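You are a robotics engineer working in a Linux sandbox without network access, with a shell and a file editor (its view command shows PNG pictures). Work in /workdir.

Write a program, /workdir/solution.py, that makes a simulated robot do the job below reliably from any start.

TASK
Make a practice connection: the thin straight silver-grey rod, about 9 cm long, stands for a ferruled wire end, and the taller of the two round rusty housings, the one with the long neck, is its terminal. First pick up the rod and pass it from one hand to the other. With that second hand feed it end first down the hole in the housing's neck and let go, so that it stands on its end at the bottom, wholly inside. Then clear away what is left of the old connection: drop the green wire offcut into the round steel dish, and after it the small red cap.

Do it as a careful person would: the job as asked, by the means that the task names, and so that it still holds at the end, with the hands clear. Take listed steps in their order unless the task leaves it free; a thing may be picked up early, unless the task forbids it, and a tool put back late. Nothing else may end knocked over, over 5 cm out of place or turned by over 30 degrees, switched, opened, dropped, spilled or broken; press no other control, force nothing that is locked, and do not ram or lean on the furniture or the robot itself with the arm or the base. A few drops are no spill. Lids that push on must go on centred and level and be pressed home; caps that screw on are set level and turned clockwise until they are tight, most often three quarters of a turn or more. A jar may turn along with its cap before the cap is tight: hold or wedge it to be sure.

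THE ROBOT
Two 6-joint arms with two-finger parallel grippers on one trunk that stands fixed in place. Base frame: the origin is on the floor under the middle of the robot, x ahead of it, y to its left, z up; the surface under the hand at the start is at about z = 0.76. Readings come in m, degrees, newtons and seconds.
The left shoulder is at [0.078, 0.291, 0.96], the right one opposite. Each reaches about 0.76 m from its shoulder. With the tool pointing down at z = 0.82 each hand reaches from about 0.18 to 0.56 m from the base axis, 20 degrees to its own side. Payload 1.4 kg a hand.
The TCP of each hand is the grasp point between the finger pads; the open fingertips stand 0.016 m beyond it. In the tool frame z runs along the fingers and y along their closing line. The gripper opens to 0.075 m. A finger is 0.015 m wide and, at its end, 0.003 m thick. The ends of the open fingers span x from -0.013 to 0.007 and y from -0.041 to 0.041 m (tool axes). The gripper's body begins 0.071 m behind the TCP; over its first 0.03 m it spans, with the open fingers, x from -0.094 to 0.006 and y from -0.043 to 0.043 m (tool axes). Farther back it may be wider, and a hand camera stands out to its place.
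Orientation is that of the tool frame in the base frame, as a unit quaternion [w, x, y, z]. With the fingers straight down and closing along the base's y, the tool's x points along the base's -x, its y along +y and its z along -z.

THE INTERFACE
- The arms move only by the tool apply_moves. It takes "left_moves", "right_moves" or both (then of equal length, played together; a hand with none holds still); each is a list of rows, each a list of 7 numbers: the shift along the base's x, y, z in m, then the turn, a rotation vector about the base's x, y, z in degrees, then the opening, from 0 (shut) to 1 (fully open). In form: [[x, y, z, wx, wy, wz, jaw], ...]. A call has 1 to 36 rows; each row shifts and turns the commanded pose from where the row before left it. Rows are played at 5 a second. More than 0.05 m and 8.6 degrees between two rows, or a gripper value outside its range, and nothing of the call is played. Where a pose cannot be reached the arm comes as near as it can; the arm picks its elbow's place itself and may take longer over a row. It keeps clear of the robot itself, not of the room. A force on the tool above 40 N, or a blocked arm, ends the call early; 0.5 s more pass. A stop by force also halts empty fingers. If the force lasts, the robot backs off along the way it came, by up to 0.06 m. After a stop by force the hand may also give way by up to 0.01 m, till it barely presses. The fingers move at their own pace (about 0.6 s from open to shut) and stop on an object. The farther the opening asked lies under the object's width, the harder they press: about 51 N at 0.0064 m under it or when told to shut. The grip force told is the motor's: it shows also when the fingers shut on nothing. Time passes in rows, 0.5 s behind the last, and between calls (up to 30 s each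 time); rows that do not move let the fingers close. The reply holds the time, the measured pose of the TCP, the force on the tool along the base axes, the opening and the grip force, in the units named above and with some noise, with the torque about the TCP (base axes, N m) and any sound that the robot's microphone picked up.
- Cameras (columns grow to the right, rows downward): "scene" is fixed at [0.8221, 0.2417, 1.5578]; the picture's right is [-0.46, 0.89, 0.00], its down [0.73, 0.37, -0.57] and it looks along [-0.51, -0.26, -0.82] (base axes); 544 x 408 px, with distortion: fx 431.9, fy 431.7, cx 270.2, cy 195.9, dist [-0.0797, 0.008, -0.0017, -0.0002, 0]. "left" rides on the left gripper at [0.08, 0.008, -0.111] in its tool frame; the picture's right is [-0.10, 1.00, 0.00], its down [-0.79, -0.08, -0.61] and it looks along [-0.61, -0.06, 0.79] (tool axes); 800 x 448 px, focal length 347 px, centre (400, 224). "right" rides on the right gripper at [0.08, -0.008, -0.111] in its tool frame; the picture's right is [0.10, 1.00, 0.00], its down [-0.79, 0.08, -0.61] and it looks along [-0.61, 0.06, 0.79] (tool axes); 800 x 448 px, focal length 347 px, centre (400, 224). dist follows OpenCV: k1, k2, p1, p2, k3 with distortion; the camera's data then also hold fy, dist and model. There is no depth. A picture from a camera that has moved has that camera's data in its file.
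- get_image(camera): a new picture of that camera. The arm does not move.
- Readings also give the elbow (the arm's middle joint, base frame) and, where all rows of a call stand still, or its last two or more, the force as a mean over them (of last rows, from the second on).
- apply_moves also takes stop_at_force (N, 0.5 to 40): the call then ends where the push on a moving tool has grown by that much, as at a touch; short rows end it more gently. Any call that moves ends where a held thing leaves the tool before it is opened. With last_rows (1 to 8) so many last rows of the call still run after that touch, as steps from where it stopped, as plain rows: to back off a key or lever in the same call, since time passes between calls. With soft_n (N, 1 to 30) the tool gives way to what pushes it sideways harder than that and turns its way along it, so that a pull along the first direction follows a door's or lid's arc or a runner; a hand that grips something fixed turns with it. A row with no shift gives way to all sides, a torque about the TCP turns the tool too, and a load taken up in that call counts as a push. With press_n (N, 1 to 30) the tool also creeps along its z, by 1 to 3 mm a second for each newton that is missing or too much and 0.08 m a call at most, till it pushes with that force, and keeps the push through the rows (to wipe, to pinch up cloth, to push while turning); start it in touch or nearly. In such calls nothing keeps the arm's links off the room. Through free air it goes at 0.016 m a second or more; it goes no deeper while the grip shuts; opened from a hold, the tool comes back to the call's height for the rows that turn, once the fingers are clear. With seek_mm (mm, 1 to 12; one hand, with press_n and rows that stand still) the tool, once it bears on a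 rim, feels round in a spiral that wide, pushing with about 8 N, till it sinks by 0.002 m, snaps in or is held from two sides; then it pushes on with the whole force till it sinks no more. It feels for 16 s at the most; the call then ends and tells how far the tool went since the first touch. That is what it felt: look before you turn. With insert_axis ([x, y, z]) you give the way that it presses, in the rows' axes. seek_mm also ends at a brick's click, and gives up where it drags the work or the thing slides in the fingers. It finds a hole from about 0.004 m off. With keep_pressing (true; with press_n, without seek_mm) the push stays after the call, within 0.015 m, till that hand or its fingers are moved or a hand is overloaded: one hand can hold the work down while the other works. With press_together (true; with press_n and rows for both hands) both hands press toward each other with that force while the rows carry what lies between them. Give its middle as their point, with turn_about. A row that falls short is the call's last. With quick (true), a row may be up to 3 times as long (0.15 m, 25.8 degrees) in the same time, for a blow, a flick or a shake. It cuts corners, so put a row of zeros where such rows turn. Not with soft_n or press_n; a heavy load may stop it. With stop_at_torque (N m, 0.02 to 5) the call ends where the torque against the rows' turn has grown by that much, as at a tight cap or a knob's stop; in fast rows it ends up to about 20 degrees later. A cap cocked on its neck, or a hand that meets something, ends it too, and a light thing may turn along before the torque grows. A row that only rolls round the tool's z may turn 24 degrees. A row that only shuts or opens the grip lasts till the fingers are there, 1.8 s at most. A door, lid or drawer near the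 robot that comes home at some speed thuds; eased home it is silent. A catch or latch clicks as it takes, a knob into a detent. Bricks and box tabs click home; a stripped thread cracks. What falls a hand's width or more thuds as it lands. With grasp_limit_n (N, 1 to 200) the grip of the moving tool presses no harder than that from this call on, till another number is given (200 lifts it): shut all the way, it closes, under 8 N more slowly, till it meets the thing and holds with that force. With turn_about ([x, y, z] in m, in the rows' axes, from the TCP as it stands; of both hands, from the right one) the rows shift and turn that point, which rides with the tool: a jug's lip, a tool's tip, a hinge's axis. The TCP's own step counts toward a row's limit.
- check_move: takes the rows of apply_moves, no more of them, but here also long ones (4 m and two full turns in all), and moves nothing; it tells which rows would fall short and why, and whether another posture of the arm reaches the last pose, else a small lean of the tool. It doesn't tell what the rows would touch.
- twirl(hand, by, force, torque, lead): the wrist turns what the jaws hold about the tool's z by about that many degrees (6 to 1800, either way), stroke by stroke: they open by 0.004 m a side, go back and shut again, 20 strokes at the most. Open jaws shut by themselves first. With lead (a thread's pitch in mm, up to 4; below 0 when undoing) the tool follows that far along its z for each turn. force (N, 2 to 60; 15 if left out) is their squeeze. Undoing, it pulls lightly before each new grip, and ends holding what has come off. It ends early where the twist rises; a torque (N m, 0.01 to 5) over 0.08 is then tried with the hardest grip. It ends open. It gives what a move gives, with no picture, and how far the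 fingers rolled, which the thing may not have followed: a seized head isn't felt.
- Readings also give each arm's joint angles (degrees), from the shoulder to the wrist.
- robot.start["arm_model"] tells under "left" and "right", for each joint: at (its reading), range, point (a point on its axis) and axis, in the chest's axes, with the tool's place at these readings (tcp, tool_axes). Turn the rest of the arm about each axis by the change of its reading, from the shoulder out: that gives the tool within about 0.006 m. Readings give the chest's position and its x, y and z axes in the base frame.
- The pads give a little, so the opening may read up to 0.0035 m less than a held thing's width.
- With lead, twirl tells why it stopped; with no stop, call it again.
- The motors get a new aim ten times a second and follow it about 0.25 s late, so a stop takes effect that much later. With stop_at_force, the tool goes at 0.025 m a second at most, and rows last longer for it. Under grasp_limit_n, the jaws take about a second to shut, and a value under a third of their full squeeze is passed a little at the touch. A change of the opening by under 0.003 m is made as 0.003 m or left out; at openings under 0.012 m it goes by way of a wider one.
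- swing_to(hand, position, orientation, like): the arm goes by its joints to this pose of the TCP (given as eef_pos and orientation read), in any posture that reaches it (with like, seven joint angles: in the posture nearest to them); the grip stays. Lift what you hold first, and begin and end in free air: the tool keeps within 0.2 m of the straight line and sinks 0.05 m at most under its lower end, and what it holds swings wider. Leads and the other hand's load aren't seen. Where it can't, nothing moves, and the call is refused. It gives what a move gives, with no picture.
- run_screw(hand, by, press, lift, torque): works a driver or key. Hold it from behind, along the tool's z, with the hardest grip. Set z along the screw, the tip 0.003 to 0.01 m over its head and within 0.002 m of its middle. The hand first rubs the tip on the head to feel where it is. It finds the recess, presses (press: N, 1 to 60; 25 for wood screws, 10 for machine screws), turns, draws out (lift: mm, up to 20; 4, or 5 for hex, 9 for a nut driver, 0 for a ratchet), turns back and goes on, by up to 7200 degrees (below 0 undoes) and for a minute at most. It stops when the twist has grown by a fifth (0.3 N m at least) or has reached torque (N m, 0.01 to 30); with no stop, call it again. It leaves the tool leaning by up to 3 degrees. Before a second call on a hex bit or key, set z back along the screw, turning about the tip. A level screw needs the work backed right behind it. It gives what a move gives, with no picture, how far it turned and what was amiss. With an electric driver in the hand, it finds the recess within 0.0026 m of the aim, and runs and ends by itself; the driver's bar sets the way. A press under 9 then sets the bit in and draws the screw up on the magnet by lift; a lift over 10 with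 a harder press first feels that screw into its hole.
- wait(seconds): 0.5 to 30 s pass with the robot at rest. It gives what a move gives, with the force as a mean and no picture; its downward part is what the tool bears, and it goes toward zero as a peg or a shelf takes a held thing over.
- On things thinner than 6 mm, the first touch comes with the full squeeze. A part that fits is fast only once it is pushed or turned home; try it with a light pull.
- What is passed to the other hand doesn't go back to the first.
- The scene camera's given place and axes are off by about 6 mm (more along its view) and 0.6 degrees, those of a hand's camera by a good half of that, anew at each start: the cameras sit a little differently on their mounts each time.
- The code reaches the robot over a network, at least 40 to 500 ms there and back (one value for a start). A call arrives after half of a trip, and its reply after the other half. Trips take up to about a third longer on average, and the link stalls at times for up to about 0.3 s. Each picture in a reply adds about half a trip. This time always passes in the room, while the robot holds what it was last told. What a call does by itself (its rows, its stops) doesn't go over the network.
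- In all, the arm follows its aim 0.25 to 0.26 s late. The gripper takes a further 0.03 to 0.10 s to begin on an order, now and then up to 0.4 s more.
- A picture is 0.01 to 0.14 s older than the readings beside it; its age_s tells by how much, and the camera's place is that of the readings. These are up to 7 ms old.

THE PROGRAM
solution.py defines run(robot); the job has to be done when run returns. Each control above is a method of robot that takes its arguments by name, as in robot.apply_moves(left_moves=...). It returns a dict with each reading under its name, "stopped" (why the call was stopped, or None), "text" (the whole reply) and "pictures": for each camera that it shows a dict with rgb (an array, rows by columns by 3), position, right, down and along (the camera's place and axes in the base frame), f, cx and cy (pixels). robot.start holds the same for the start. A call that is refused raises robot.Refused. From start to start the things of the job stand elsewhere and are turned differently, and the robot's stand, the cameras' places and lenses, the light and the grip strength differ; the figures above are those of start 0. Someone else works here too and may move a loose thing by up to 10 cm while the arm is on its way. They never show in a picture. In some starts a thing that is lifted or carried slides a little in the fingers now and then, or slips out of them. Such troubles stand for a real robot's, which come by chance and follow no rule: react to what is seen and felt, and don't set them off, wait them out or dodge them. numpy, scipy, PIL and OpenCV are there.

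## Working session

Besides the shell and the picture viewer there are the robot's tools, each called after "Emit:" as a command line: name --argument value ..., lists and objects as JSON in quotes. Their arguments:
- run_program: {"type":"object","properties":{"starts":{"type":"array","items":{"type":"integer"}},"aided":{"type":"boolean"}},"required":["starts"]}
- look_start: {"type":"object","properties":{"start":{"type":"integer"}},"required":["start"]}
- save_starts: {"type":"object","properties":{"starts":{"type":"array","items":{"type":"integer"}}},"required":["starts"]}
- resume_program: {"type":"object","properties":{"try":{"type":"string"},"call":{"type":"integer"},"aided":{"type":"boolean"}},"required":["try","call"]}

Start 0 reads:
time: 0.0
left_eef_pos: [0.295, 0.1543, 0.9935]
left_orientation: [-0.002, 0.001, 1.0, -0.003]
left_ft_force: [0.1, -0.5, 0.4]
left_torque: [0.01, -0.03, -0.03]
left_opening: 0.075
left_grip_force: 0.1
left_joint angles: [27.4, 9.4, 0.0, 91.4, 79.3, 89.6, 27.3]
left_elbow: [0.1158, 0.271, 1.2199]
right_eef_pos: [0.3046, -0.1365, 0.9933]
right_orientation: [0.001, -0.002, 1.0, -0.003]
right_ft_force: [0.4, -0.2, 0.1]
right_torque: [0.01, 0.03, -0.04]
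right_opening: 0.075
right_grip_force: 0.1
right_joint angles: [29.7, 13.2, 0.0, 86.8, 80.0, 90.3, 29.5]
right_elbow: [0.13, -0.26, 1.217]
chest position: [0.0002, -0.0, 0.96]
chest axes: [[1.0, -0.0002, 0.0], [0.0002, 1.0, 0.0], [0.0, 0.0, 1.0]]
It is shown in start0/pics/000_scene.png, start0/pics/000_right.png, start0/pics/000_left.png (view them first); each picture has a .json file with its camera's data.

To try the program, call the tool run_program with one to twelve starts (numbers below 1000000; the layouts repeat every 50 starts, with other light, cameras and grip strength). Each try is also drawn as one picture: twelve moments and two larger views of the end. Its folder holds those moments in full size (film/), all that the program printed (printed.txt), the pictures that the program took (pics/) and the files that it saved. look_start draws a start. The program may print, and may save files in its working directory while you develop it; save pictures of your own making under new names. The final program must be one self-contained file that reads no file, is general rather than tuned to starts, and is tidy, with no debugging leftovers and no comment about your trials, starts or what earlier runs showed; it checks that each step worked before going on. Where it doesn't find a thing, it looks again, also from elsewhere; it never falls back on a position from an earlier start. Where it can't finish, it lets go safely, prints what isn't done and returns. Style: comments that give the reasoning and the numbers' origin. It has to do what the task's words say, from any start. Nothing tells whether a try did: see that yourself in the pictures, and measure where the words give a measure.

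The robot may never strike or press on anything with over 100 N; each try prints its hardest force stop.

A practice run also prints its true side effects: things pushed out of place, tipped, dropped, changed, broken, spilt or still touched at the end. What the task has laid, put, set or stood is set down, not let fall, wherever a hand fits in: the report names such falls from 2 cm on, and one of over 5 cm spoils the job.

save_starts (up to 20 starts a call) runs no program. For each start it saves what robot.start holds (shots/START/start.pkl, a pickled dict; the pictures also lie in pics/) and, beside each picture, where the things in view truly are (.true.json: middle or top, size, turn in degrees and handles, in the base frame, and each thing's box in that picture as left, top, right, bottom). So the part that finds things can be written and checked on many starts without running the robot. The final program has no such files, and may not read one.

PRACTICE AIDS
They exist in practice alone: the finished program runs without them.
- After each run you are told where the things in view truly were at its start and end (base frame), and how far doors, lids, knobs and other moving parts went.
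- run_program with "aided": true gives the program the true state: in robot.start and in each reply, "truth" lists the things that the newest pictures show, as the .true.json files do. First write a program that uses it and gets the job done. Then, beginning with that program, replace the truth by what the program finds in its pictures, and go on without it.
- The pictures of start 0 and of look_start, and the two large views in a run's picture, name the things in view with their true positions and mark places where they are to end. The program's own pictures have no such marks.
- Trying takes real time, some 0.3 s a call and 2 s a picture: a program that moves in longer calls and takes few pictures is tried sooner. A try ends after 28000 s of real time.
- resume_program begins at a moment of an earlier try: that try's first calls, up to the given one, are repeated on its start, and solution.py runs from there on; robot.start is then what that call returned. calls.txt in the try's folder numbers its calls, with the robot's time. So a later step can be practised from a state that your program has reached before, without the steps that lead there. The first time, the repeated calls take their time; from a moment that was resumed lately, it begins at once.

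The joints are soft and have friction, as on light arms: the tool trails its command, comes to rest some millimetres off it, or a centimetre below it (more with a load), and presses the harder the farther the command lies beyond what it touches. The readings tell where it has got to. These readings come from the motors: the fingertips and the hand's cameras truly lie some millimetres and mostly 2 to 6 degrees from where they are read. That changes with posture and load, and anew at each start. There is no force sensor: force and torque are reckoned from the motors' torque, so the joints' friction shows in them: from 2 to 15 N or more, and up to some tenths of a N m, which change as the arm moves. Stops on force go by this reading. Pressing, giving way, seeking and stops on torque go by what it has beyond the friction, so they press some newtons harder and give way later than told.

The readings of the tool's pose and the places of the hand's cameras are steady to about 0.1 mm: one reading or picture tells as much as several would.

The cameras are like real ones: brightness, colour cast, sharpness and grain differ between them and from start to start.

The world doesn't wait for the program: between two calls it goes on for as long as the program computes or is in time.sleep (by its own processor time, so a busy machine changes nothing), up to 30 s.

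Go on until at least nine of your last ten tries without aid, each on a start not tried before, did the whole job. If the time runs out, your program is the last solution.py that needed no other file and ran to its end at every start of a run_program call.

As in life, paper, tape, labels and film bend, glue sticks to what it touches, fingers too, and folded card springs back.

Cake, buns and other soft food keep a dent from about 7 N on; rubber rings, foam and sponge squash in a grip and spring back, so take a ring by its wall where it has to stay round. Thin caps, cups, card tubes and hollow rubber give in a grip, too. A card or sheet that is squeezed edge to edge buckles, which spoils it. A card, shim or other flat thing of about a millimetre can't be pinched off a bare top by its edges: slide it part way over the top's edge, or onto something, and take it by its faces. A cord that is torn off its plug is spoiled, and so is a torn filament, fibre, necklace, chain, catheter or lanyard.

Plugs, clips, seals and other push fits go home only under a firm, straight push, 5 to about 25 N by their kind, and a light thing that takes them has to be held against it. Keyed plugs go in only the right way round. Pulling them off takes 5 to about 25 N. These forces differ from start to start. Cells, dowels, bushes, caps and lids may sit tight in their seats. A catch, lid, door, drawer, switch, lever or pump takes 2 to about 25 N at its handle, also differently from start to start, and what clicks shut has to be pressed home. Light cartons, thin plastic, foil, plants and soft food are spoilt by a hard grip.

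```bash
cd /workdir; ls -laR . | head -50; cat start0/pics/*.json; nproc; free -g; python3 -c "import cv2, numpy, scipy; print(cv2.__version__, numpy.__version__, scipy.__version__)"; python3 --version; pip list 2>/dev/null
```

```text
.:
total 16
drwxr-xr-x  4 agent agent 4096 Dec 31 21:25 .
drwxr-xr-x 22 root  root  4096 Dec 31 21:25 ..
drwxr-xr-x  2 agent agent 4096 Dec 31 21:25 pics
drwxr-xr-x  3 agent agent 4096 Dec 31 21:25 start0

./pics:
total 8
drwxr-xr-x 2 agent agent 4096 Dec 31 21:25 .
drwxr-xr-x 4 agent agent 4096 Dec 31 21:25 ..

./start0:
total 12
drwxr-xr-x 3 agent agent 4096 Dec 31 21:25 .
drwxr-xr-x 4 agent agent 4096 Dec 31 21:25 ..
drwxr-xr-x 2 agent agent 4096 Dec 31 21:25 pics

./start0/pics:
total 1352
drwxr-xr-x 2 agent agent   4096 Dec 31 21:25 .
drwxr-xr-x 3 agent agent   4096 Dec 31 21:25 ..
-rw-r--r-- 1 agent agent    199 Jan  1  1970 000_left.json
-rw-r--r-- 1 agent agent 481963 Jan  1  1970 000_left.png
-rw-r--r-- 1 agent agent    199 Jan  1  1970 000_right.json
-rw-r--r-- 1 agent agent 525724 Jan  1  1970 000_right.png
-rw-r--r-- 1 agent agent    277 Jan  1  1970 000_scene.json
-rw-r--r-- 1 agent agent 348554 Jan  1  1970 000_scene.png
{"position": [0.2151, 0.1617, 1.1044], "right": [0.0968, 0.9953, -0.0054], "down": [0.7887, -0.0734, 0.6104], "along": [0.6072, -0.0633, -0.792], "f": 347.2, "cx": 400.0, "cy": 224.0, "age_s": 0.107}{"position": [0.2236, -0.1442, 1.1051], "right": [-0.1031, 0.9947, -0.0055], "down": [0.7848, 0.0847, 0.614], "along": [0.6112, 0.0589, -0.7893], "f": 347.2, "cx": 400.0, "cy": 224.0, "age_s": 0.094}{"position": [0.8221, 0.2417, 1.5578], "right": [-0.4561, 0.8899, 0.0], "down": [0.7295, 0.3739, -0.5727], "along": [-0.5097, -0.2612, -0.8197], "f": 431.9, "cx": 270.2, "cy": 195.9, "fy": 431.7, "dist": [-0.0797, 0.008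, -0.0017, -0.0002, 0], "model": "radial", "age_s": 0.106}2
               total        used        free      shared  buff/cache   available
Mem:               3           0           3           0           0           3
Swap:              0           0           0
4.12.0 2.3.5 1.16.1
Python 3.13.15
```

View /workdir/start0/pics/000_scene.png

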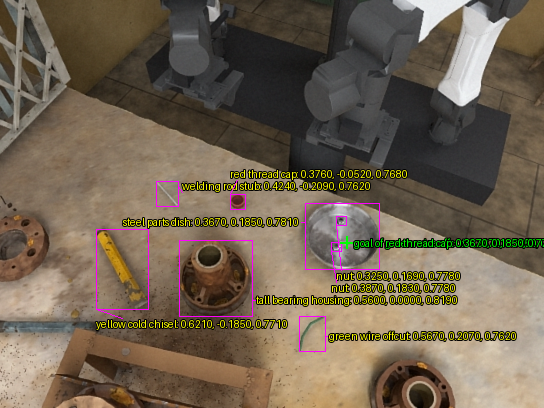

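View /workdir/start0/pics/000_right.png

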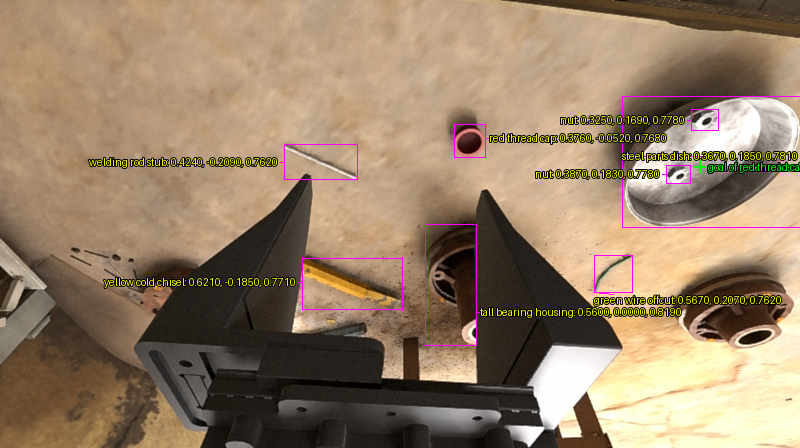

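View /workdir/start0/pics/000_left.png

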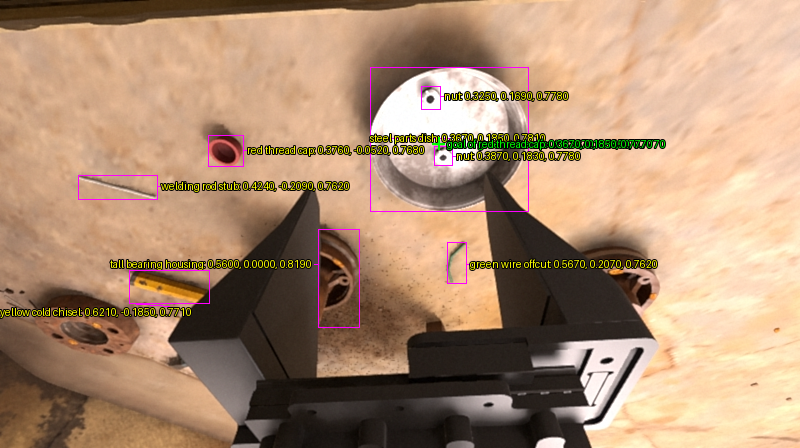

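Emit:
save_starts --starts '[0,1,2,3,4,5,6,7,8,9,10,11,12,13,14,15,16,17,18,19]'

```text
shots/0: start.pkl, pics/000_scene.true.json, pics/000_right.true.json, pics/000_left.true.json
shots/1: start.pkl, pics/000_scene.true.json, pics/000_right.true.json, pics/000_left.true.json
shots/2: start.pkl, pics/000_scene.true.json, pics/000_right.true.json, pics/000_left.true.json
shots/3: start.pkl, pics/000_scene.true.json, pics/000_right.true.json, pics/000_left.true.json
shots/4: start.pkl, pics/000_scene.true.json, pics/000_right.true.json, pics/000_left.true.json
shots/5: start.pkl, pics/000_scene.true.json, pics/000_right.true.json, pics/000_left.true.json
shots/6: start.pkl, pics/000_scene.true.json, pics/000_right.true.json, pics/000_left.true.json
shots/7: start.pkl, pics/000_scene.true.json, pics/000_right.true.json, pics/000_left.true.json
shots/8: start.pkl, pics/000_scene.true.json, pics/000_right.true.json, pics/000_left.true.json
shots/9: start.pkl, pics/000_scene.true.json, pics/000_right.true.json, pics/000_left.true.json
shots/10: start.pkl, pics/000_scene.true.json, pics/000_right.true.json, pics/000_left.true.json
shots/11: start.pkl, pics/000_scene.true.json, pics/000_right.true.json, pics/000_left.true.json
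shots/12: start.pkl, pics/000_scene.true.json, pics/000_right.true.json, pics/000_left.true.json
shots/13: start.pkl, pics/000_scene.true.json, pics/000_right.true.json, pics/000_left.true.json
shots/14: start.pkl, pics/000_scene.true.json, pics/000_right.true.json, pics/000_left.true.json
shots/15: start.pkl, pics/000_scene.true.json, pics/000_right.true.json, pics/000_left.true.json
shots/16: start.pkl, pics/000_scene.true.json, pics/000_right.true.json, pics/000_left.true.json
shots/17: start.pkl, pics/000_scene.true.json, pics/000_right.true.json, pics/000_left.true.json
shots/18: start.pkl, pics/000_scene.true.json, pics/000_right.true.json, pics/000_left.true.json
shots/19: start.pkl, pics/000_scene.true.json, pics/000_right.true.json, pics/000_left.true.json
```

```bash
cd /workdir; ls -R shots/0; cat shots/0/pics/000_scene.true.json; echo; python3 -c "
import pickle
d=pickle.load(open('shots/0/start.pkl','rb'))
for k,v in d.items():
    if k=='pictures':
        for c,p in v.items(): print(c,{a:(b if a!='rgb' else b.shape) for a,b in p.items()})
    else: print(k,repr(v))
"
```

```text
shots/0:
pics
start.pkl

shots/0/pics:
000_left.json
000_left.png
000_left.true.json
000_right.json
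000_right.png
000_right.true.json
000_scene.json
000_scene.png
000_scene.true.json
{"time_s": 0.0, "things": [{"name": "welding rod stub", "centre": [0.424, -0.209, 0.762], "size": [0.085, 0.004, 0.004], "yaw": 68.0, "tilt": 0, "foot_top_z": [0.76, 0.764], "box": [156, 181, 178, 206]}, {"name": "green wire offcut", "centre": [0.567, 0.207, 0.762], "size": [0.028, 0.08, 0.006], "yaw": -87.0, "tilt": 0, "foot_top_z": [0.759, 0.765], "box": [299, 316, 325, 351]}, {"name": "steel parts dish", "centre": [0.367, 0.185, 0.781], "size": [0.15, 0.146, 0.042], "yaw": -6.0, "tilt": 0, "foot_top_z": [0.76, 0.802], "box": [305, 203, 379, 269]}, {"name": "red thread cap", "centre": [0.376, -0.052, 0.768], "size": [0.032, 0.032, 0.016], "yaw": 113.0, "tilt": 0, "foot_top_z": [0.76, 0.776], "box": [230, 194, 245, 209]}, {"name": "nut", "centre": [0.325, 0.169, 0.778], "size": [0.019, 0.016, 0.008], "yaw": -6.0, "tilt": 0, "foot_top_z": [0.774, 0.782], "box": [336, 216, 346, 225]}, {"name": "nut", "centre": [0.387, 0.183, 0.778], "size": [0.019, 0.016, 0.008], "yaw": -6.0, "tilt": 0, "foot_top_z": [0.774, 0.782], "box": [331, 242, 341, 251]}, {"name": "tall bearing housing", "centre": [0.56, 0.0, 0.819], "size": [0.137, 0.137, 0.118], "yaw": -90.0, "tilt": 0, "foot_top_z": [0.76, 0.878], "box": [179, 240, 252, 316]}, {"name": "yellow cold chisel", "centre": [0.621, -0.185, 0.771], "size": [0.196, 0.027, 0.022], "yaw": 62.0, "tilt": 0, "foot_top_z": [0.759, 0.782], "box": [96, 229, 148, 309]}]}
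stopped None
text 'time: 0.0\nleft_eef_pos: [0.295, 0.1543, 0.9935]\nleft_orientation: [-0.002, 0.001, 1.0, -0.003]\nleft_ft_force: [0.1, -0.5, 0.4]\nleft_torque: [0.01, -0.03, -0.03]\nleft_opening: 0.075\nleft_grip_force: 0.1\nleft_joint angles: [27.4, 9.4, 0.0, 91.4, 79.3, 89.6, 27.3]\nleft_elbow: [0.1158, 0.271, 1.2199]\nright_eef_pos: [0.3046, -0.1365, 0.9933]\nright_orientation: [0.001, -0.002, 1.0, -0.003]\nright_ft_force: [0.4, -0.2, 0.1]\nright_torque: [0.01, 0.03, -0.04]\nright_opening: 0.075\nright_grip_force: 0.1\nright_joint angles: [29.7, 13.2, 0.0, 86.8, 80.0, 90.3, 29.5]\nright_elbow: [0.13, -0.26, 1.217]\nchest position: [0.0002, -0.0, 0.96]\nchest axes: [[1.0, -0.0002, 0.0], [0.0002, 1.0, 0.0], [0.0, 0.0, 1.0]]'
time 0.0
left_eef_pos [0.295, 0.1543, 0.9935]
left_orientation [-0.002, 0.001, 1.0, -0.003]
left_ft_force [0.1, -0.5, 0.4]
left_torque [0.01, -0.03, -0.03]
left_opening 0.075
left_grip_force 0.1
left_joint angles [27.4, 9.4, 0.0, 91.4, 79.3, 89.6, 27.3]
left_elbow [0.1158, 0.271, 1.2199]
right_eef_pos [0.3046, -0.1365, 0.9933]
right_orientation [0.001, -0.002, 1.0, -0.003]
right_ft_force [0.4, -0.2, 0.1]
right_torque [0.01, 0.03, -0.04]
right_opening 0.075
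right_grip_force 0.1
right_joint angles [29.7, 13.2, 0.0, 86.8, 80.0, 90.3, 29.5]
right_elbow [0.13, -0.26, 1.217]
chest position [0.0002, -0.0, 0.96]
chest axes [[1.0, -0.0002, 0.0], [0.0002, 1.0, 0.0], [0.0, 0.0, 1.0]]
scene {'position': array([0.8221, 0.2417, 1.5578]), 'right': array([-0.4561,  0.8899,  0.    ]), 'down': array([ 0.7295,  0.3739, -0.5727]), 'along': array([-0.5097, -0.2612, -0.8197]), 'f': 431.9, 'cx': 270.2, 'cy': 195.9, 'fy': 431.7, 'dist': array([-0.0797,  0.008 , -0.0017, -0.0002,  0.    ]), 'model': 'radial', 'age_s': 0.106, 'rgb': (408, 544, 3)}
right {'position': array([ 0.2236, -0.1442,  1.1051]), 'right': array([-0.1031,  0.9947, -0.0055]), 'down': array([0.7848, 0.0847, 0.614 ]), 'along': array([ 0.6112,  0.0589, -0.7893]), 'f': 347.2, 'cx': 400.0, 'cy': 224.0, 'age_s': 0.094, 'rgb': (448, 800, 3)}
left {'position': array([0.2151, 0.1617, 1.1044]), 'right': array([ 0.0968,  0.9953, -0.0054]), 'down': array([ 0.7887, -0.0734,  0.6104]), 'along': array([ 0.6072, -0.0633, -0.792 ]), 'f': 347.2, 'cx': 400.0, 'cy': 224.0, 'age_s': 0.107, 'rgb': (448, 800, 3)}
arm_model {'left': {'at': [27.41, 9.39, 0.0, 91.38, 79.27, 89.63, 27.33], 'range': [[-148.0, 173.0], [-88.0, 118.0], [0.0, 0.0], [2.0, 175.0], [-88.0, 88.0], [2.0, 178.0], [-118.0, 118.0]], 'point': [[0.06, 0.3, -0.0409], [0.0777, 0.2908, 0.0], [0.0777, 0.2908, 0.0], [0.116, 0.2709, 0.2605], [0.3396, 0.155, 0.2736], [0.3746, 0.1368, 0.1996], [0.3394, 0.1548, 0.1643]], 'axis': [[0.0, 0.0, -1.0], [0.4604, 0.8877, 0.0], [0.0, 0.0, 0.0], [0.4604, 0.8877, 0.0], [0.4604, 0.8877, 0.0], [0.8877, -0.4604, -0.0006], [0.0036, 0.0055, 1.0]], 'slides': [False, False, False, False, False, False, False], 'tcp': [0.295, 0.1542, 0.0335], 'tool_axes': [[-1.0, 0.0014, 0.0035], [0.0014, 1.0, -0.0055], [-0.0036,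 -0.0055, -1.0]]}, 'right': {'at': [29.73, 13.18, 0.0, 86.82, 80.04, 90.32, 29.52], 'range': [[-148.0, 173.0], [-88.0, 118.0], [0.0, 0.0], [2.0, 175.0], [-88.0, 88.0], [2.0, 178.0], [-118.0, 118.0]], 'point': [[0.06, -0.3, -0.0409], [0.0774, -0.2901, 0.0], [0.0774, -0.2901, 0.0], [0.1296, -0.2602, 0.257], [0.3482, -0.1354, 0.2736], [0.3825, -0.1159, 0.1996], [0.3482, -0.1356, 0.1643]], 'axis': [[0.0, 0.0, 1.0], [-0.4959, 0.8684, 0.0], [0.0, 0.0, 0.0], [-0.4959, 0.8684, 0.0], [-0.4959, 0.8684, 0.0], [-0.8684, -0.4959, 0.0008], [0.0021, -0.0052, -1.0]], 'slides': [False, False, False, False, False, False, False], 'tcp': [0.3045, -0.1365, 0.0332], 'tool_axes': [[-1.0, -0.0037, -0.002], [-0.0036, 1.0, -0.0052], [0.0021, -0.0052, -1.0]]}}
```

Emit:
save_starts --starts '[20,21,22,23,24,25,26,27,28,29,30,31,32,33,34,35,36,37,38,39]'

```text
shots/20: start.pkl, pics/000_scene.true.json, pics/000_right.true.json, pics/000_left.true.json
shots/21: start.pkl, pics/000_scene.true.json, pics/000_right.true.json, pics/000_left.true.json
shots/22: start.pkl, pics/000_scene.true.json, pics/000_right.true.json, pics/000_left.true.json
shots/23: start.pkl, pics/000_scene.true.json, pics/000_right.true.json, pics/000_left.true.json
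shots/24: start.pkl, pics/000_scene.true.json, pics/000_right.true.json, pics/000_left.true.json
shots/25: start.pkl, pics/000_scene.true.json, pics/000_right.true.json, pics/000_left.true.json
shots/26: start.pkl, pics/000_scene.true.json, pics/000_right.true.json, pics/000_left.true.json
shots/27: start.pkl, pics/000_scene.true.json, pics/000_right.true.json, pics/000_left.true.json
shots/28: start.pkl, pics/000_scene.true.json, pics/000_right.true.json, pics/000_left.true.json
shots/29: start.pkl, pics/000_scene.true.json, pics/000_right.true.json, pics/000_left.true.json
shots/30: start.pkl, pics/000_scene.true.json, pics/000_right.true.json, pics/000_left.true.json
shots/31: start.pkl, pics/000_scene.true.json, pics/000_right.true.json, pics/000_left.true.json
shots/32: start.pkl, pics/000_scene.true.json, pics/000_right.true.json, pics/000_left.true.json
shots/33: start.pkl, pics/000_scene.true.json, pics/000_right.true.json, pics/000_left.true.json
shots/34: start.pkl, pics/000_scene.true.json, pics/000_right.true.json, pics/000_left.true.json
shots/35: start.pkl, pics/000_scene.true.json, pics/000_right.true.json, pics/000_left.true.json
shots/36: start.pkl, pics/000_scene.true.json, pics/000_right.true.json, pics/000_left.true.json
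shots/37: start.pkl, pics/000_scene.true.json, pics/000_right.true.json, pics/000_left.true.json
shots/38: start.pkl, pics/000_scene.true.json, pics/000_right.true.json, pics/000_left.true.json
shots/39: start.pkl, pics/000_scene.true.json, pics/000_right.true.json, pics/000_left.true.json
```

```bash
cd /workdir; mkdir -p dev view; cat > dev/lst.py <<'E'
import json,pickle,glob,os
import numpy as np
for s in sorted(int(x) for x in os.listdir('shots')):
    th={}
    for c in ['scene','left','right']:
        for t in json.load(open(f'shots/{s}/pics/000_{c}.true.json'))['things']:
            th.setdefault(t['name'],t)
    d=pickle.load(open(f'shots/{s}/start.pkl','rb'))
    print(s, 'cam',d['pictures']['scene']['position'], 'L',d['left_eef_pos'],'R',d['right_eef_pos'], d['chest position'])
    for n,t in th.items():
        if n!='nut': print('    ',n,t['centre'],t['size'],t['yaw'],t['tilt'],t['foot_top_z'])
E
python3 dev/lst.py | head -150
```

```text
0 cam [0.8221 0.2417 1.5578] L [0.295, 0.1543, 0.9935] R [0.3046, -0.1365, 0.9933] [0.0002, -0.0, 0.96]
     welding rod stub [0.424, -0.209, 0.762] [0.085, 0.004, 0.004] 68.0 0 [0.76, 0.764]
     green wire offcut [0.567, 0.207, 0.762] [0.028, 0.08, 0.006] -87.0 0 [0.759, 0.765]
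     steel parts dish [0.367, 0.185, 0.781] [0.15, 0.146, 0.042] -6.0 0 [0.76, 0.802]
     red thread cap [0.376, -0.052, 0.768] [0.032, 0.032, 0.016] 113.0 0 [0.76, 0.776]
     tall bearing housing [0.56, 0.0, 0.819] [0.137, 0.137, 0.118] -90.0 0 [0.76, 0.878]
     yellow cold chisel [0.621, -0.185, 0.771] [0.196, 0.027, 0.022] 62.0 0 [0.759, 0.782]
1 cam [0.6786 0.4764 1.5068] L [0.2529, 0.0997, 1.0188] R [0.2656, -0.4564, 1.0259] [-0.0001, -0.0001, 0.9601]
     welding rod stub [0.368, -0.095, 0.762] [0.085, 0.004, 0.004] 54.0 0 [0.76, 0.764]Traceback (most recent call last):
  File "/workdir/dev/lst.py", line 11, in <module>
    if n!='nut': print('    ',n,t['centre'],t['size'],t['yaw'],t['tilt'],t['foot_top_z'])
                                ~^^^^^^^^^^
KeyError: 'centre'
```

```bash
cd /workdir; cat shots/1/pics/000_scene.true.json; echo; cat > dev/lst.py <<'E'
import json,pickle,glob,os
import numpy as np
for s in sorted(int(x) for x in os.listdir('shots')):
    th={}
    for c in ['scene','left','right']:
        for t in json.load(open(f'shots/{s}/pics/000_{c}.true.json'))['things']:
            if 'centre' in t: th.setdefault(t['name'],t)
            else: print(s,c,'NOCENTRE',t)
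    d=pickle.load(open(f'shots/{s}/start.pkl','rb'))
    print(s, 'cam',d['pictures']['scene']['position'].round(2), 'L',np.round(d['left_eef_pos'],2),'R',np.round(d['right_eef_pos'],2))
    print('     ',' | '.join(f"{n.split()[-1]} {t['centre'][0]:.2f},{t['centre'][1]:.2f},{t['centre'][2]:.3f} y{t['yaw']:.0f}" for n,t in th.items() if n!='nut'))
E
python3 dev/lst.py | cut -c1-330
```

```text
{"time_s": 0.0, "things": [{"name": "welding rod stub", "centre": [0.368, -0.095, 0.762], "size": [0.085, 0.004, 0.004], "yaw": 54.0, "tilt": 0, "foot_top_z": [0.76, 0.764], "box": [219, 162, 223, 194]}, {"name": "tall housing bush", "top": [0.56, 0.0, 0.76], "size": [0.04, 0.04], "yaw": -115.0}, {"name": "green wire offcut", "centre": [0.621, 0.151, 0.762], "size": [0.028, 0.08, 0.006], "yaw": -179.0, "tilt": 0, "foot_top_z": [0.759, 0.765], "box": [164, 318, 184, 362]}, {"name": "steel parts dish", "centre": [0.379, 0.103, 0.781], "size": [0.15, 0.146, 0.042], "yaw": 178.0, "tilt": 0, "foot_top_z": [0.76, 0.802], "box": [233, 200, 316, 273]}, {"name": "red thread cap", "centre": [0.437, -0.093, 0.768], "size": [0.032, 0.032, 0.016], "yaw": 93.0, "tilt": 0, "foot_top_z": [0.76, 0.776], "box": [184, 184, 200, 199]}, {"name": "nut", "centre": [0.359, 0.104, 0.778], "size": [0.019, 0.016, 0.008], "yaw": 178.0, "tilt": 0, "foot_top_z": [0.774, 0.782], "box": [278, 230, 288, 241]}, {"name": "nut", "centre": [0.42, 0.122, 0.778], "size": [0.019, 0.016, 0.008], "yaw": 178.0, "tilt": 0, "foot_top_z": [0.774, 0.782], "box": [257, 254, 268, 265]}, {"name": "slatted gate leaf", "centre": [0.364, -0.691, 1.186], "handles": [[0.459, -0.701, 1.21]], "moves": "turns", "axis": [0.0, 0.0, -1.0], "pivot": [0.239, -0.666, 0.76], "now": 0.0, "shut_open": [0.0, 170.0], "box": [34, -24, 142, 51]}, {"name":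 "lattice gate", "centre": [0.476, -0.636, 1.183], "handles": [[0.255, -0.647, 1.16]], "moves": "turns", "axis": [0.0, 0.0, 1.0], "pivot": [0.708, -0.62, 0.76], "now": 0.0, "shut_open": [32.0, -35.0], "box": [-18, -24, 150, 101]}, {"name": "tall bearing housing", "centre": [0.56, 0.0, 0.819], "size": [0.137, 0.137, 0.118], "yaw": -90.0, "tilt": 0, "foot_top_z": [0.76, 0.878], "box": [121, 205, 200, 290]}, {"name": "swarf crumb", "centre": [0.615, -0.509, 0.762], "size": [0.012, 0.01, 0.005], "yaw": 10.0, "tilt": 0, "foot_top_z": [0.76, 0.765]}, {"name": "rusty wire offcut", "centre": [0.611, -0.535, 0.761], "size": [0.03, 0.003, 0.003], "yaw": -112.0, "tilt": 0, "foot_top_z": [0.76, 0.763]}]}
0 cam [0.82 0.24 1.56] L [0.3  0.15 0.99] R [ 0.3  -0.14  0.99]
      stub 0.42,-0.21,0.762 y68 | offcut 0.57,0.21,0.762 y-87 | dish 0.37,0.18,0.781 y-6 | cap 0.38,-0.05,0.768 y113 | housing 0.56,0.00,0.819 y-90 | chisel 0.62,-0.18,0.771 y62
1 scene NOCENTRE {'name': 'tall housing bush', 'top': [0.56, 0.0, 0.76], 'size': [0.04, 0.04], 'yaw': -115.0}
1 left NOCENTRE {'name': 'tall housing bush', 'top': [0.56, 0.0, 0.76], 'size': [0.04, 0.04], 'yaw': -115.0}
1 right NOCENTRE {'name': 'tall housing bush', 'top': [0.56, 0.0, 0.76], 'size': [0.04, 0.04], 'yaw': -115.0}
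1 cam [0.68 0.48 1.51] L [0.25 0.1  1.02] R [ 0.27 -0.46  1.03]Traceback (most recent call last):
  File "/workdir/dev/lst.py", line 11, in <module>
    print('     ',' | '.join(f"{n.split()[-1]} {t['centre'][0]:.2f},{t['centre'][1]:.2f},{t['centre'][2]:.3f} y{t['yaw']:.0f}" for n,t in th.items() if n!='nut'))
                  ~~~~~~~~~~^^^^^^^^^^^^^^^^^^^^^^^^^^^^^^^^^^^^^^^^^^^^^^^^^^^^^^^^^^^^^^^^^^^^^^^^^^^^^^^^^^^^^^^^^^^^^^^^^^^^^^^^^^^^^^^^^^^^^^^^^^^^^^^^^^^^^
  File "/workdir/dev/lst.py", line 11, in <genexpr>
    print('     ',' | '.join(f"{n.split()[-1]} {t['centre'][0]:.2f},{t['centre'][1]:.2f},{t['centre'][2]:.3f} y{t['yaw']:.0f}" for n,t in th.items() if n!='nut'))
                                                                                                                ~^^^^^^^
KeyError: 'yaw'
```

```bash
cd /workdir; cat > dev/lst.py <<'E'
import json,pickle,glob,os
import numpy as np
K=['welding rod stub','green wire offcut','steel parts dish','red thread cap','tall bearing housing','yellow cold chisel']
others={}
for s in sorted(int(x) for x in os.listdir('shots')):
    th={}
    for c in ['scene','left','right']:
        for t in json.load(open(f'shots/{s}/pics/000_{c}.true.json'))['things']:
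            if t['name'] in K: th.setdefault(t['name'],t)
            else: others.setdefault(t['name'],[]).append((s,t.get('centre',t.get('top')),t.get('size')))
    d=pickle.load(open(f'shots/{s}/start.pkl','rb'))
    print(s, 'cam',d['pictures']['scene']['position'].round(2), 'L',np.round(d['left_eef_pos'],2),'R',np.round(d['right_eef_pos'],2))
    print('     ',' | '.join(f"{n.split()[-1]} {th[n]['centre'][0]:.2f},{th[n]['centre'][1]:.2f},{th[n]['centre'][2]:.3f} y{th[n]['yaw']:.0f}" for n in K if n in th))
for k,v in others.items(): print(k,len(v),v[0],v[-1])
E
python3 dev/lst.py | cut -c1-330
```

```text
0 cam [0.82 0.24 1.56] L [0.3  0.15 0.99] R [ 0.3  -0.14  0.99]
      stub 0.42,-0.21,0.762 y68 | offcut 0.57,0.21,0.762 y-87 | dish 0.37,0.18,0.781 y-6 | cap 0.38,-0.05,0.768 y113 | housing 0.56,0.00,0.819 y-90 | chisel 0.62,-0.18,0.771 y62
1 cam [0.68 0.48 1.51] L [0.25 0.1  1.02] R [ 0.27 -0.46  1.03]
      stub 0.37,-0.10,0.762 y54 | offcut 0.62,0.15,0.762 y-179 | dish 0.38,0.10,0.781 y178 | cap 0.44,-0.09,0.768 y93 | housing 0.56,0.00,0.819 y-90
2 cam [ 0.9  -0.16  1.44] L [0.25 0.11 1.02] R [ 0.25 -0.1   1.02]
      stub 0.34,-0.13,0.762 y-104 | offcut 0.56,0.10,0.762 y27 | dish 0.34,0.05,0.781 y-63 | cap 0.46,-0.14,0.768 y-145 | housing 0.56,-0.05,0.819 y-90
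3 cam [0.6  0.33 1.63] L [0.26 0.07 0.99] R [ 0.25 -0.48  0.99]
      stub 0.50,-0.24,0.762 y-137 | offcut 0.56,0.17,0.762 y109 | dish 0.34,0.08,0.781 y28 | cap 0.43,-0.12,0.768 y-40 | housing 0.56,-0.05,0.819 y-90
4 cam [1.21 0.31 1.62] L [0.26 0.08 1.03] R [ 0.29 -0.17  0.99]
      stub 0.36,-0.19,0.762 y-147 | offcut 0.55,0.17,0.762 y76 | dish 0.34,0.07,0.781 y75 | cap 0.35,-0.06,0.768 y1 | housing 0.56,-0.05,0.819 y-90 | chisel 0.62,-0.23,0.771 y62
5 cam [ 0.99 -0.12  1.54] L [0.28 0.18 0.99] R [ 0.28 -0.44  0.99]
      stub 0.59,-0.10,0.762 y89 | offcut 0.57,0.17,0.762 y-170 | dish 0.43,0.15,0.781 y-173 | cap 0.37,-0.00,0.768 y9 | housing 0.61,0.05,0.819 y-90
6 cam [ 0.82 -0.1   1.56] L [0.31 0.13 0.99] R [ 0.31 -0.13  0.99]
      stub 0.41,-0.07,0.762 y43 | offcut 0.60,0.09,0.762 y167 | dish 0.40,0.05,0.781 y-90 | cap 0.43,-0.19,0.768 y67 | housing 0.56,-0.05,0.819 y-90 | chisel 0.62,-0.23,0.771 y62
7 cam [1.1  0.01 1.89] L [0.28 0.18 1.02] R [ 0.28 -0.44  0.99]
      stub 0.44,-0.16,0.762 y-38 | offcut 0.54,0.22,0.762 y94 | dish 0.38,0.17,0.781 y81 | cap 0.40,0.02,0.768 y-29 | housing 0.56,0.05,0.819 y-90
8 cam [ 0.61 -0.42  1.52] L [0.3  0.15 0.99] R [ 0.26 -0.09  0.99]
      stub 0.38,-0.13,0.762 y-43 | offcut 0.59,0.21,0.762 y20 | dish 0.39,0.13,0.781 y8 | cap 0.39,-0.01,0.768 y-100 | housing 0.56,0.00,0.819 y-90 | chisel 0.62,-0.18,0.771 y62
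9 cam [ 1.   -0.17  1.39] L [0.31 0.11 0.99] R [ 0.3  -0.14  0.99]
      stub 0.45,-0.22,0.762 y26 | offcut 0.58,0.19,0.762 y-17 | dish 0.41,0.08,0.781 y-140 | cap 0.37,-0.06,0.768 y109 | housing 0.61,-0.05,0.819 y-90 | chisel 0.67,-0.23,0.771 y62
10 cam [1.   0.2  1.42] L [0.29 0.17 0.99] R [ 0.28 -0.44  0.99]
      stub 0.48,-0.14,0.762 y150 | offcut 0.48,0.24,0.762 y17 | dish 0.34,0.15,0.781 y-140 | cap 0.43,-0.03,0.768 y122 | housing 0.56,0.00,0.819 y-90
11 cam [0.74 0.29 1.59] L [0.26 0.09 0.99] R [ 0.29 -0.16  1.02]
      stub 0.41,-0.19,0.762 y150 | offcut 0.64,0.12,0.762 y-3 | dish 0.40,0.10,0.781 y-90 | cap 0.43,-0.09,0.768 y56 | housing 0.56,0.00,0.819 y-90 | chisel 0.62,-0.18,0.771 y62
12 cam [0.76 0.26 1.58] L [0.3  0.15 0.99] R [ 0.26 -0.47  0.99]
      stub 0.49,-0.22,0.762 y84 | offcut 0.52,0.17,0.762 y142 | dish 0.37,0.12,0.781 y79 | cap 0.40,-0.10,0.768 y129 | housing 0.56,0.00,0.819 y-90
13 cam [0.61 0.37 1.53] L [0.26 0.09 1.03] R [ 0.29 -0.17  0.99]
      stub 0.36,-0.25,0.762 y131 | offcut 0.56,0.09,0.762 y-178 | dish 0.36,0.02,0.781 y-152 | cap 0.31,-0.12,0.768 y17 | housing 0.56,-0.05,0.819 y-90 | chisel 0.62,-0.23,0.771 y62
14 cam [ 0.89 -0.2   1.56] L [0.3  0.14 0.99] R [ 0.27 -0.46  0.99]
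      stub 0.36,-0.15,0.762 y-77 | offcut 0.55,0.14,0.762 y50 | dish 0.34,0.10,0.781 y39 | cap 0.29,-0.04,0.768 y-120 | housing 0.56,0.00,0.819 y-90
15 cam [1.   0.15 1.49] L [0.33 0.21 0.99] R [ 0.28 -0.44  0.99]
      stub 0.47,-0.21,0.762 y77 | offcut 0.52,0.25,0.762 y166 | dish 0.37,0.17,0.781 y-163 | cap 0.37,-0.03,0.768 y164 | housing 0.56,0.05,0.819 y-90
16 cam [0.85 0.2  1.51] L [0.27 0.06 1.  ] R [ 0.24 -0.49  1.02]
      stub 0.46,-0.29,0.762 y-167 | offcut 0.47,0.09,0.762 y134 | dish 0.33,0.08,0.781 y-82 | cap 0.36,-0.16,0.768 y-123 | housing 0.56,-0.05,0.819 y-90
17 cam [0.88 0.2  1.45] L [0.27 0.05 0.99] R [ 0.29 -0.17  1.03]
      stub 0.37,-0.26,0.762 y178 | offcut 0.56,0.09,0.762 y69 | dish 0.36,-0.04,0.781 y85 | cap 0.35,-0.16,0.768 y-55 | housing 0.56,-0.05,0.819 y-90 | chisel 0.62,-0.23,0.771 y62
18 cam [0.93 0.28 1.61] L [0.25 0.1  1.03] R [ 0.27 -0.45  0.99]
      stub 0.47,-0.17,0.762 y81 | offcut 0.67,0.23,0.762 y168 | dish 0.45,0.10,0.781 y-90 | cap 0.49,-0.05,0.768 y-63 | housing 0.61,0.00,0.819 y-90
19 cam [0.4  0.91 1.64] L [0.29 0.17 0.99] R [ 0.3  -0.15  0.99]
      stub 0.38,-0.11,0.762 y-154 | offcut 0.63,0.13,0.762 y176 | dish 0.37,0.11,0.781 y160 | cap 0.45,-0.07,0.768 y10 | housing 0.56,0.00,0.819 y-90 | chisel 0.62,-0.18,0.771 y62
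20 cam [0.84 0.32 1.45] L [0.29 0.17 0.99] R [ 0.31 -0.13  0.99]
      stub 0.45,-0.09,0.762 y-156 | offcut 0.53,0.18,0.762 y157 | dish 0.38,0.13,0.781 y-20 | cap 0.31,-0.05,0.768 y37 | housing 0.56,0.05,0.819 y-90 | chisel 0.62,-0.14,0.771 y62
21 cam [0.86 0.21 1.57] L [0.3  0.13 0.99] R [ 0.28 -0.44  0.99]
      stub 0.46,-0.12,0.762 y-90 | offcut 0.48,0.27,0.762 y102 | dish 0.34,0.12,0.781 y109 | cap 0.37,-0.04,0.768 y-114 | housing 0.56,0.00,0.819 y-90
22 cam [0.93 0.49 1.8 ] L [0.31 0.13 0.99] R [ 0.26 -0.47  0.99]
      stub 0.45,-0.23,0.762 y-22 | offcut 0.56,0.17,0.762 y62 | dish 0.38,0.14,0.781 y107 | cap 0.41,-0.11,0.768 y-13 | housing 0.56,0.00,0.819 y-90
23 cam [ 0.9  -0.04  1.54] L [0.31 0.11 1.  ] R [ 0.33 -0.22  0.99]
      stub 0.36,-0.20,0.762 y30 | offcut 0.62,0.09,0.762 y68 | dish 0.37,0.05,0.781 y-10 | cap 0.43,-0.16,0.768 y-125 | housing 0.56,-0.05,0.819 y-90 | chisel 0.62,-0.23,0.771 y62
24 cam [0.9  0.12 1.65] L [0.28 0.18 0.99] R [ 0.29 -0.43  0.99]
      stub 0.41,-0.08,0.762 y-133 | offcut 0.64,0.24,0.762 y-96 | dish 0.39,0.21,0.781 y172 | cap 0.42,-0.01,0.768 y-171 | housing 0.56,0.05,0.819 y-90
25 cam [ 0.74 -0.39  1.65] L [0.31 0.24 0.99] R [ 0.29 -0.43  0.99]
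      stub 0.50,-0.08,0.762 y15 | offcut 0.47,0.30,0.762 y20 | dish 0.35,0.13,0.781 y-178 | cap 0.39,-0.01,0.768 y-63 | housing 0.56,0.05,0.819 y-90
26 cam [0.71 0.45 1.52] L [0.28 0.18 0.99] R [ 0.3  -0.13  0.99]
      stub 0.44,-0.16,0.762 y38 | offcut 0.58,0.19,0.762 y-69 | dish 0.34,0.15,0.781 y26 | cap 0.39,-0.07,0.768 y-133 | housing 0.56,0.05,0.819 y-90 | chisel 0.62,-0.14,0.771 y62
27 cam [0.96 0.21 1.48] L [0.3  0.14 0.99] R [ 0.28 -0.44  0.99]
      stub 0.43,-0.20,0.762 y-125 | offcut 0.49,0.28,0.762 y62 | dish 0.32,0.16,0.781 y0 | cap 0.37,-0.03,0.768 y-93 | housing 0.56,0.05,0.819 y-90
28 cam [1.   0.34 1.52] L [0.29 0.16 0.99] R [ 0.28 -0.44  0.99]
      stub 0.57,-0.20,0.762 y-64 | offcut 0.65,0.27,0.762 y88 | dish 0.42,0.15,0.781 y-22 | cap 0.50,-0.01,0.768 y-99 | housing 0.61,0.05,0.819 y-90
29 cam [0.89 0.11 1.65] L [0.29 0.16 0.99] R [ 0.28 -0.43  0.99]
      stub 0.53,-0.19,0.762 y-101 | offcut 0.57,0.28,0.762 y17 | dish 0.40,0.18,0.781 y-98 | cap 0.36,0.03,0.768 y-6 | housing 0.56,0.05,0.819 y-90
30 cam [0.95 0.3  1.49] L [0.32 0.23 0.99] R [ 0.27 -0.04  0.99]
      stub 0.40,-0.16,0.762 y170 | offcut 0.61,0.24,0.762 y-137 | dish 0.42,0.23,0.781 y-172 | cap 0.44,0.06,0.768 y126 | housing 0.56,0.05,0.819 y-90 | chisel 0.62,-0.14,0.771 y62
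31 cam [0.75 0.23 1.57] L [0.29 0.17 0.99] R [ 0.3  -0.14  0.99]
      stub 0.43,-0.19,0.762 y-86 | offcut 0.53,0.20,0.762 y127 | dish 0.37,0.15,0.781 y-91 | cap 0.44,-0.04,0.768 y-15 | housing 0.56,0.05,0.819 y-90 | chisel 0.62,-0.14,0.771 y62
32 cam [0.88 0.13 1.59] L [0.29 0.17 0.99] R [ 0.31 -0.13  0.99]
      stub 0.49,-0.11,0.762 y78 | offcut 0.65,0.22,0.762 y-119 | dish 0.41,0.16,0.781 y-32 | cap 0.44,-0.02,0.768 y-85 | housing 0.61,0.00,0.819 y-90 | chisel 0.67,-0.18,0.771 y62
33 cam [0.96 0.3  1.87] L [0.26 0.09 0.99] R [ 0.3  -0.14  1.02]
      stub 0.44,-0.24,0.762 y7 | offcut 0.61,0.12,0.762 y49 | dish 0.40,0.09,0.781 y174 | cap 0.36,-0.06,0.768 y49 | housing 0.56,-0.05,0.819 y-90 | chisel 0.62,-0.23,0.771 y62
34 cam [ 0.87 -0.16  1.5 ] L [0.26 0.07 0.99] R [ 0.29 -0.16  0.99]
      stub 0.43,-0.16,0.762 y-81 | offcut 0.58,0.13,0.762 y-27 | dish 0.33,0.04,0.781 y65 | cap 0.39,-0.12,0.768 y159 | housing 0.56,0.00,0.819 y-90 | chisel 0.62,-0.18,0.771 y62
35 cam [ 0.94 -0.04  1.44] L [0.27 0.07 0.99] R [ 0.33 -0.21  0.99]
      stub 0.46,-0.23,0.762 y-136 | offcut 0.54,0.12,0.762 y50 | dish 0.34,0.04,0.781 y-117 | cap 0.33,-0.12,0.768 y-131 | housing 0.56,-0.05,0.819 y-90 | chisel 0.62,-0.23,0.771 y62
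36 cam [0.97 0.03 1.46] L [0.31 0.12 0.99] R [ 0.31 -0.12  0.99]
      stub 0.41,-0.19,0.762 y97 | offcut 0.60,0.12,0.762 y61 | dish 0.35,0.09,0.781 y-78 | cap 0.37,-0.05,0.768 y-72 | housing 0.56,-0.05,0.819 y-90 | chisel 0.62,-0.23,0.771 y62
37 cam [0.52 0.6  1.37] L [0.27 0.05 0.99] R [ 0.29 -0.17  0.99]
      stub 0.36,-0.24,0.762 y-144 | offcut 0.59,0.10,0.762 y-3 | dish 0.34,0.07,0.781 y-119 | cap 0.40,-0.15,0.768 y94 | housing 0.56,-0.05,0.819 y-90 | chisel 0.62,-0.23,0.771 y62
38 cam [ 1.01 -0.05  1.52] L [0.3  0.13 0.99] R [ 0.26 -0.46  1.01]
      stub 0.49,-0.14,0.762 y-54 | offcut 0.57,0.18,0.762 y-85 | dish 0.35,0.07,0.781 y-21 | cap 0.39,-0.07,0.768 y-31 | housing 0.56,0.00,0.819 y-90
39 cam [0.9  0.07 1.6 ] L [0.29 0.15 0.99] R [ 0.27 -0.46  1.02]
      stub 0.51,-0.14,0.762 y-72 | offcut 0.61,0.14,0.762 y166 | dish 0.36,0.12,0.781 y-15 | cap 0.44,-0.05,0.768 y-149 | housing 0.56,0.00,0.819 y-90
nut 240 (0, [0.325, 0.169, 0.778], [0.019, 0.016, 0.008]) (39, [0.378, 0.11, 0.778], [0.019, 0.016, 0.008])
tall housing bush 30 (1, [0.56, 0.0, 0.76], [0.04, 0.04]) (37, [0.56, -0.05, 0.76], [0.04, 0.04])
slatted gate leaf 57 (1, [0.364, -0.691, 1.186], None) (39, [0.364, -0.691, 1.186], None)
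lattice gate 57 (1, [0.476, -0.636, 1.183], None) (39, [0.476, -0.636, 1.183], None)
swarf crumb 60 (1, [0.615, -0.509, 0.762], [0.012, 0.01, 0.005]) (39, [0.615, -0.509, 0.762], [0.012, 0.01, 0.005])
rusty wire offcut 93 (1, [0.611, -0.535, 0.761], [0.03, 0.003, 0.003]) (39, [0.611, -0.535, 0.761], [0.03, 0.003, 0.003])
short bearing housing 24 (6, [0.605, 0.361, 0.794], [0.137, 0.137, 0.068]) (36, [0.605, 0.361, 0.794], [0.137, 0.137, 0.068])
steel wire offcut 30 (7, [0.646, -0.473, 0.761], [0.04, 0.003, 0.003]) (29, [0.646, -0.473, 0.761], [0.04, 0.003, 0.003])
brass slug 3 (35, [0.653, -0.351, 0.761], [0.008, 0.008, 0.003]) (35, [0.653, -0.351, 0.761], [0.008, 0.008, 0.003])
```

```bash
cd /workdir; cat > dev/mont.py <<'E'
import sys,cv2,numpy as np
def mont(ims,cols):
    h=max(i.shape[0] for i in ims); w=max(i.shape[1] for i in ims)
    rows=(len(ims)+cols-1)//cols
    o=np.zeros((rows*h,cols*w,3),np.uint8)
    for k,i in enumerate(ims):
        o[k//cols*h:k//cols*h+i.shape[0],k%cols*w:k%cols*w+i.shape[1]]=i
    return o
if __name__=='__main__':
    out=sys.argv[1]; cols=int(sys.argv[2])
    ims=[]
    for f in sys.argv[3:]:
        i=cv2.imread(f); cv2.putText(i,f[-32:],(3,14),0,0.45,(0,255,255),1); ims.append(i)
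    cv2.imwrite(out,mont(ims,cols))
E
python3 dev/mont.py view/a.png 3 shots/{1,2,3,4,5,7,8,19,37}/pics/000_scene.png
python3 dev/mont.py view/b.png 2 shots/{1,4,7}/pics/000_{left,right}.png
```

```text
(no output)
```

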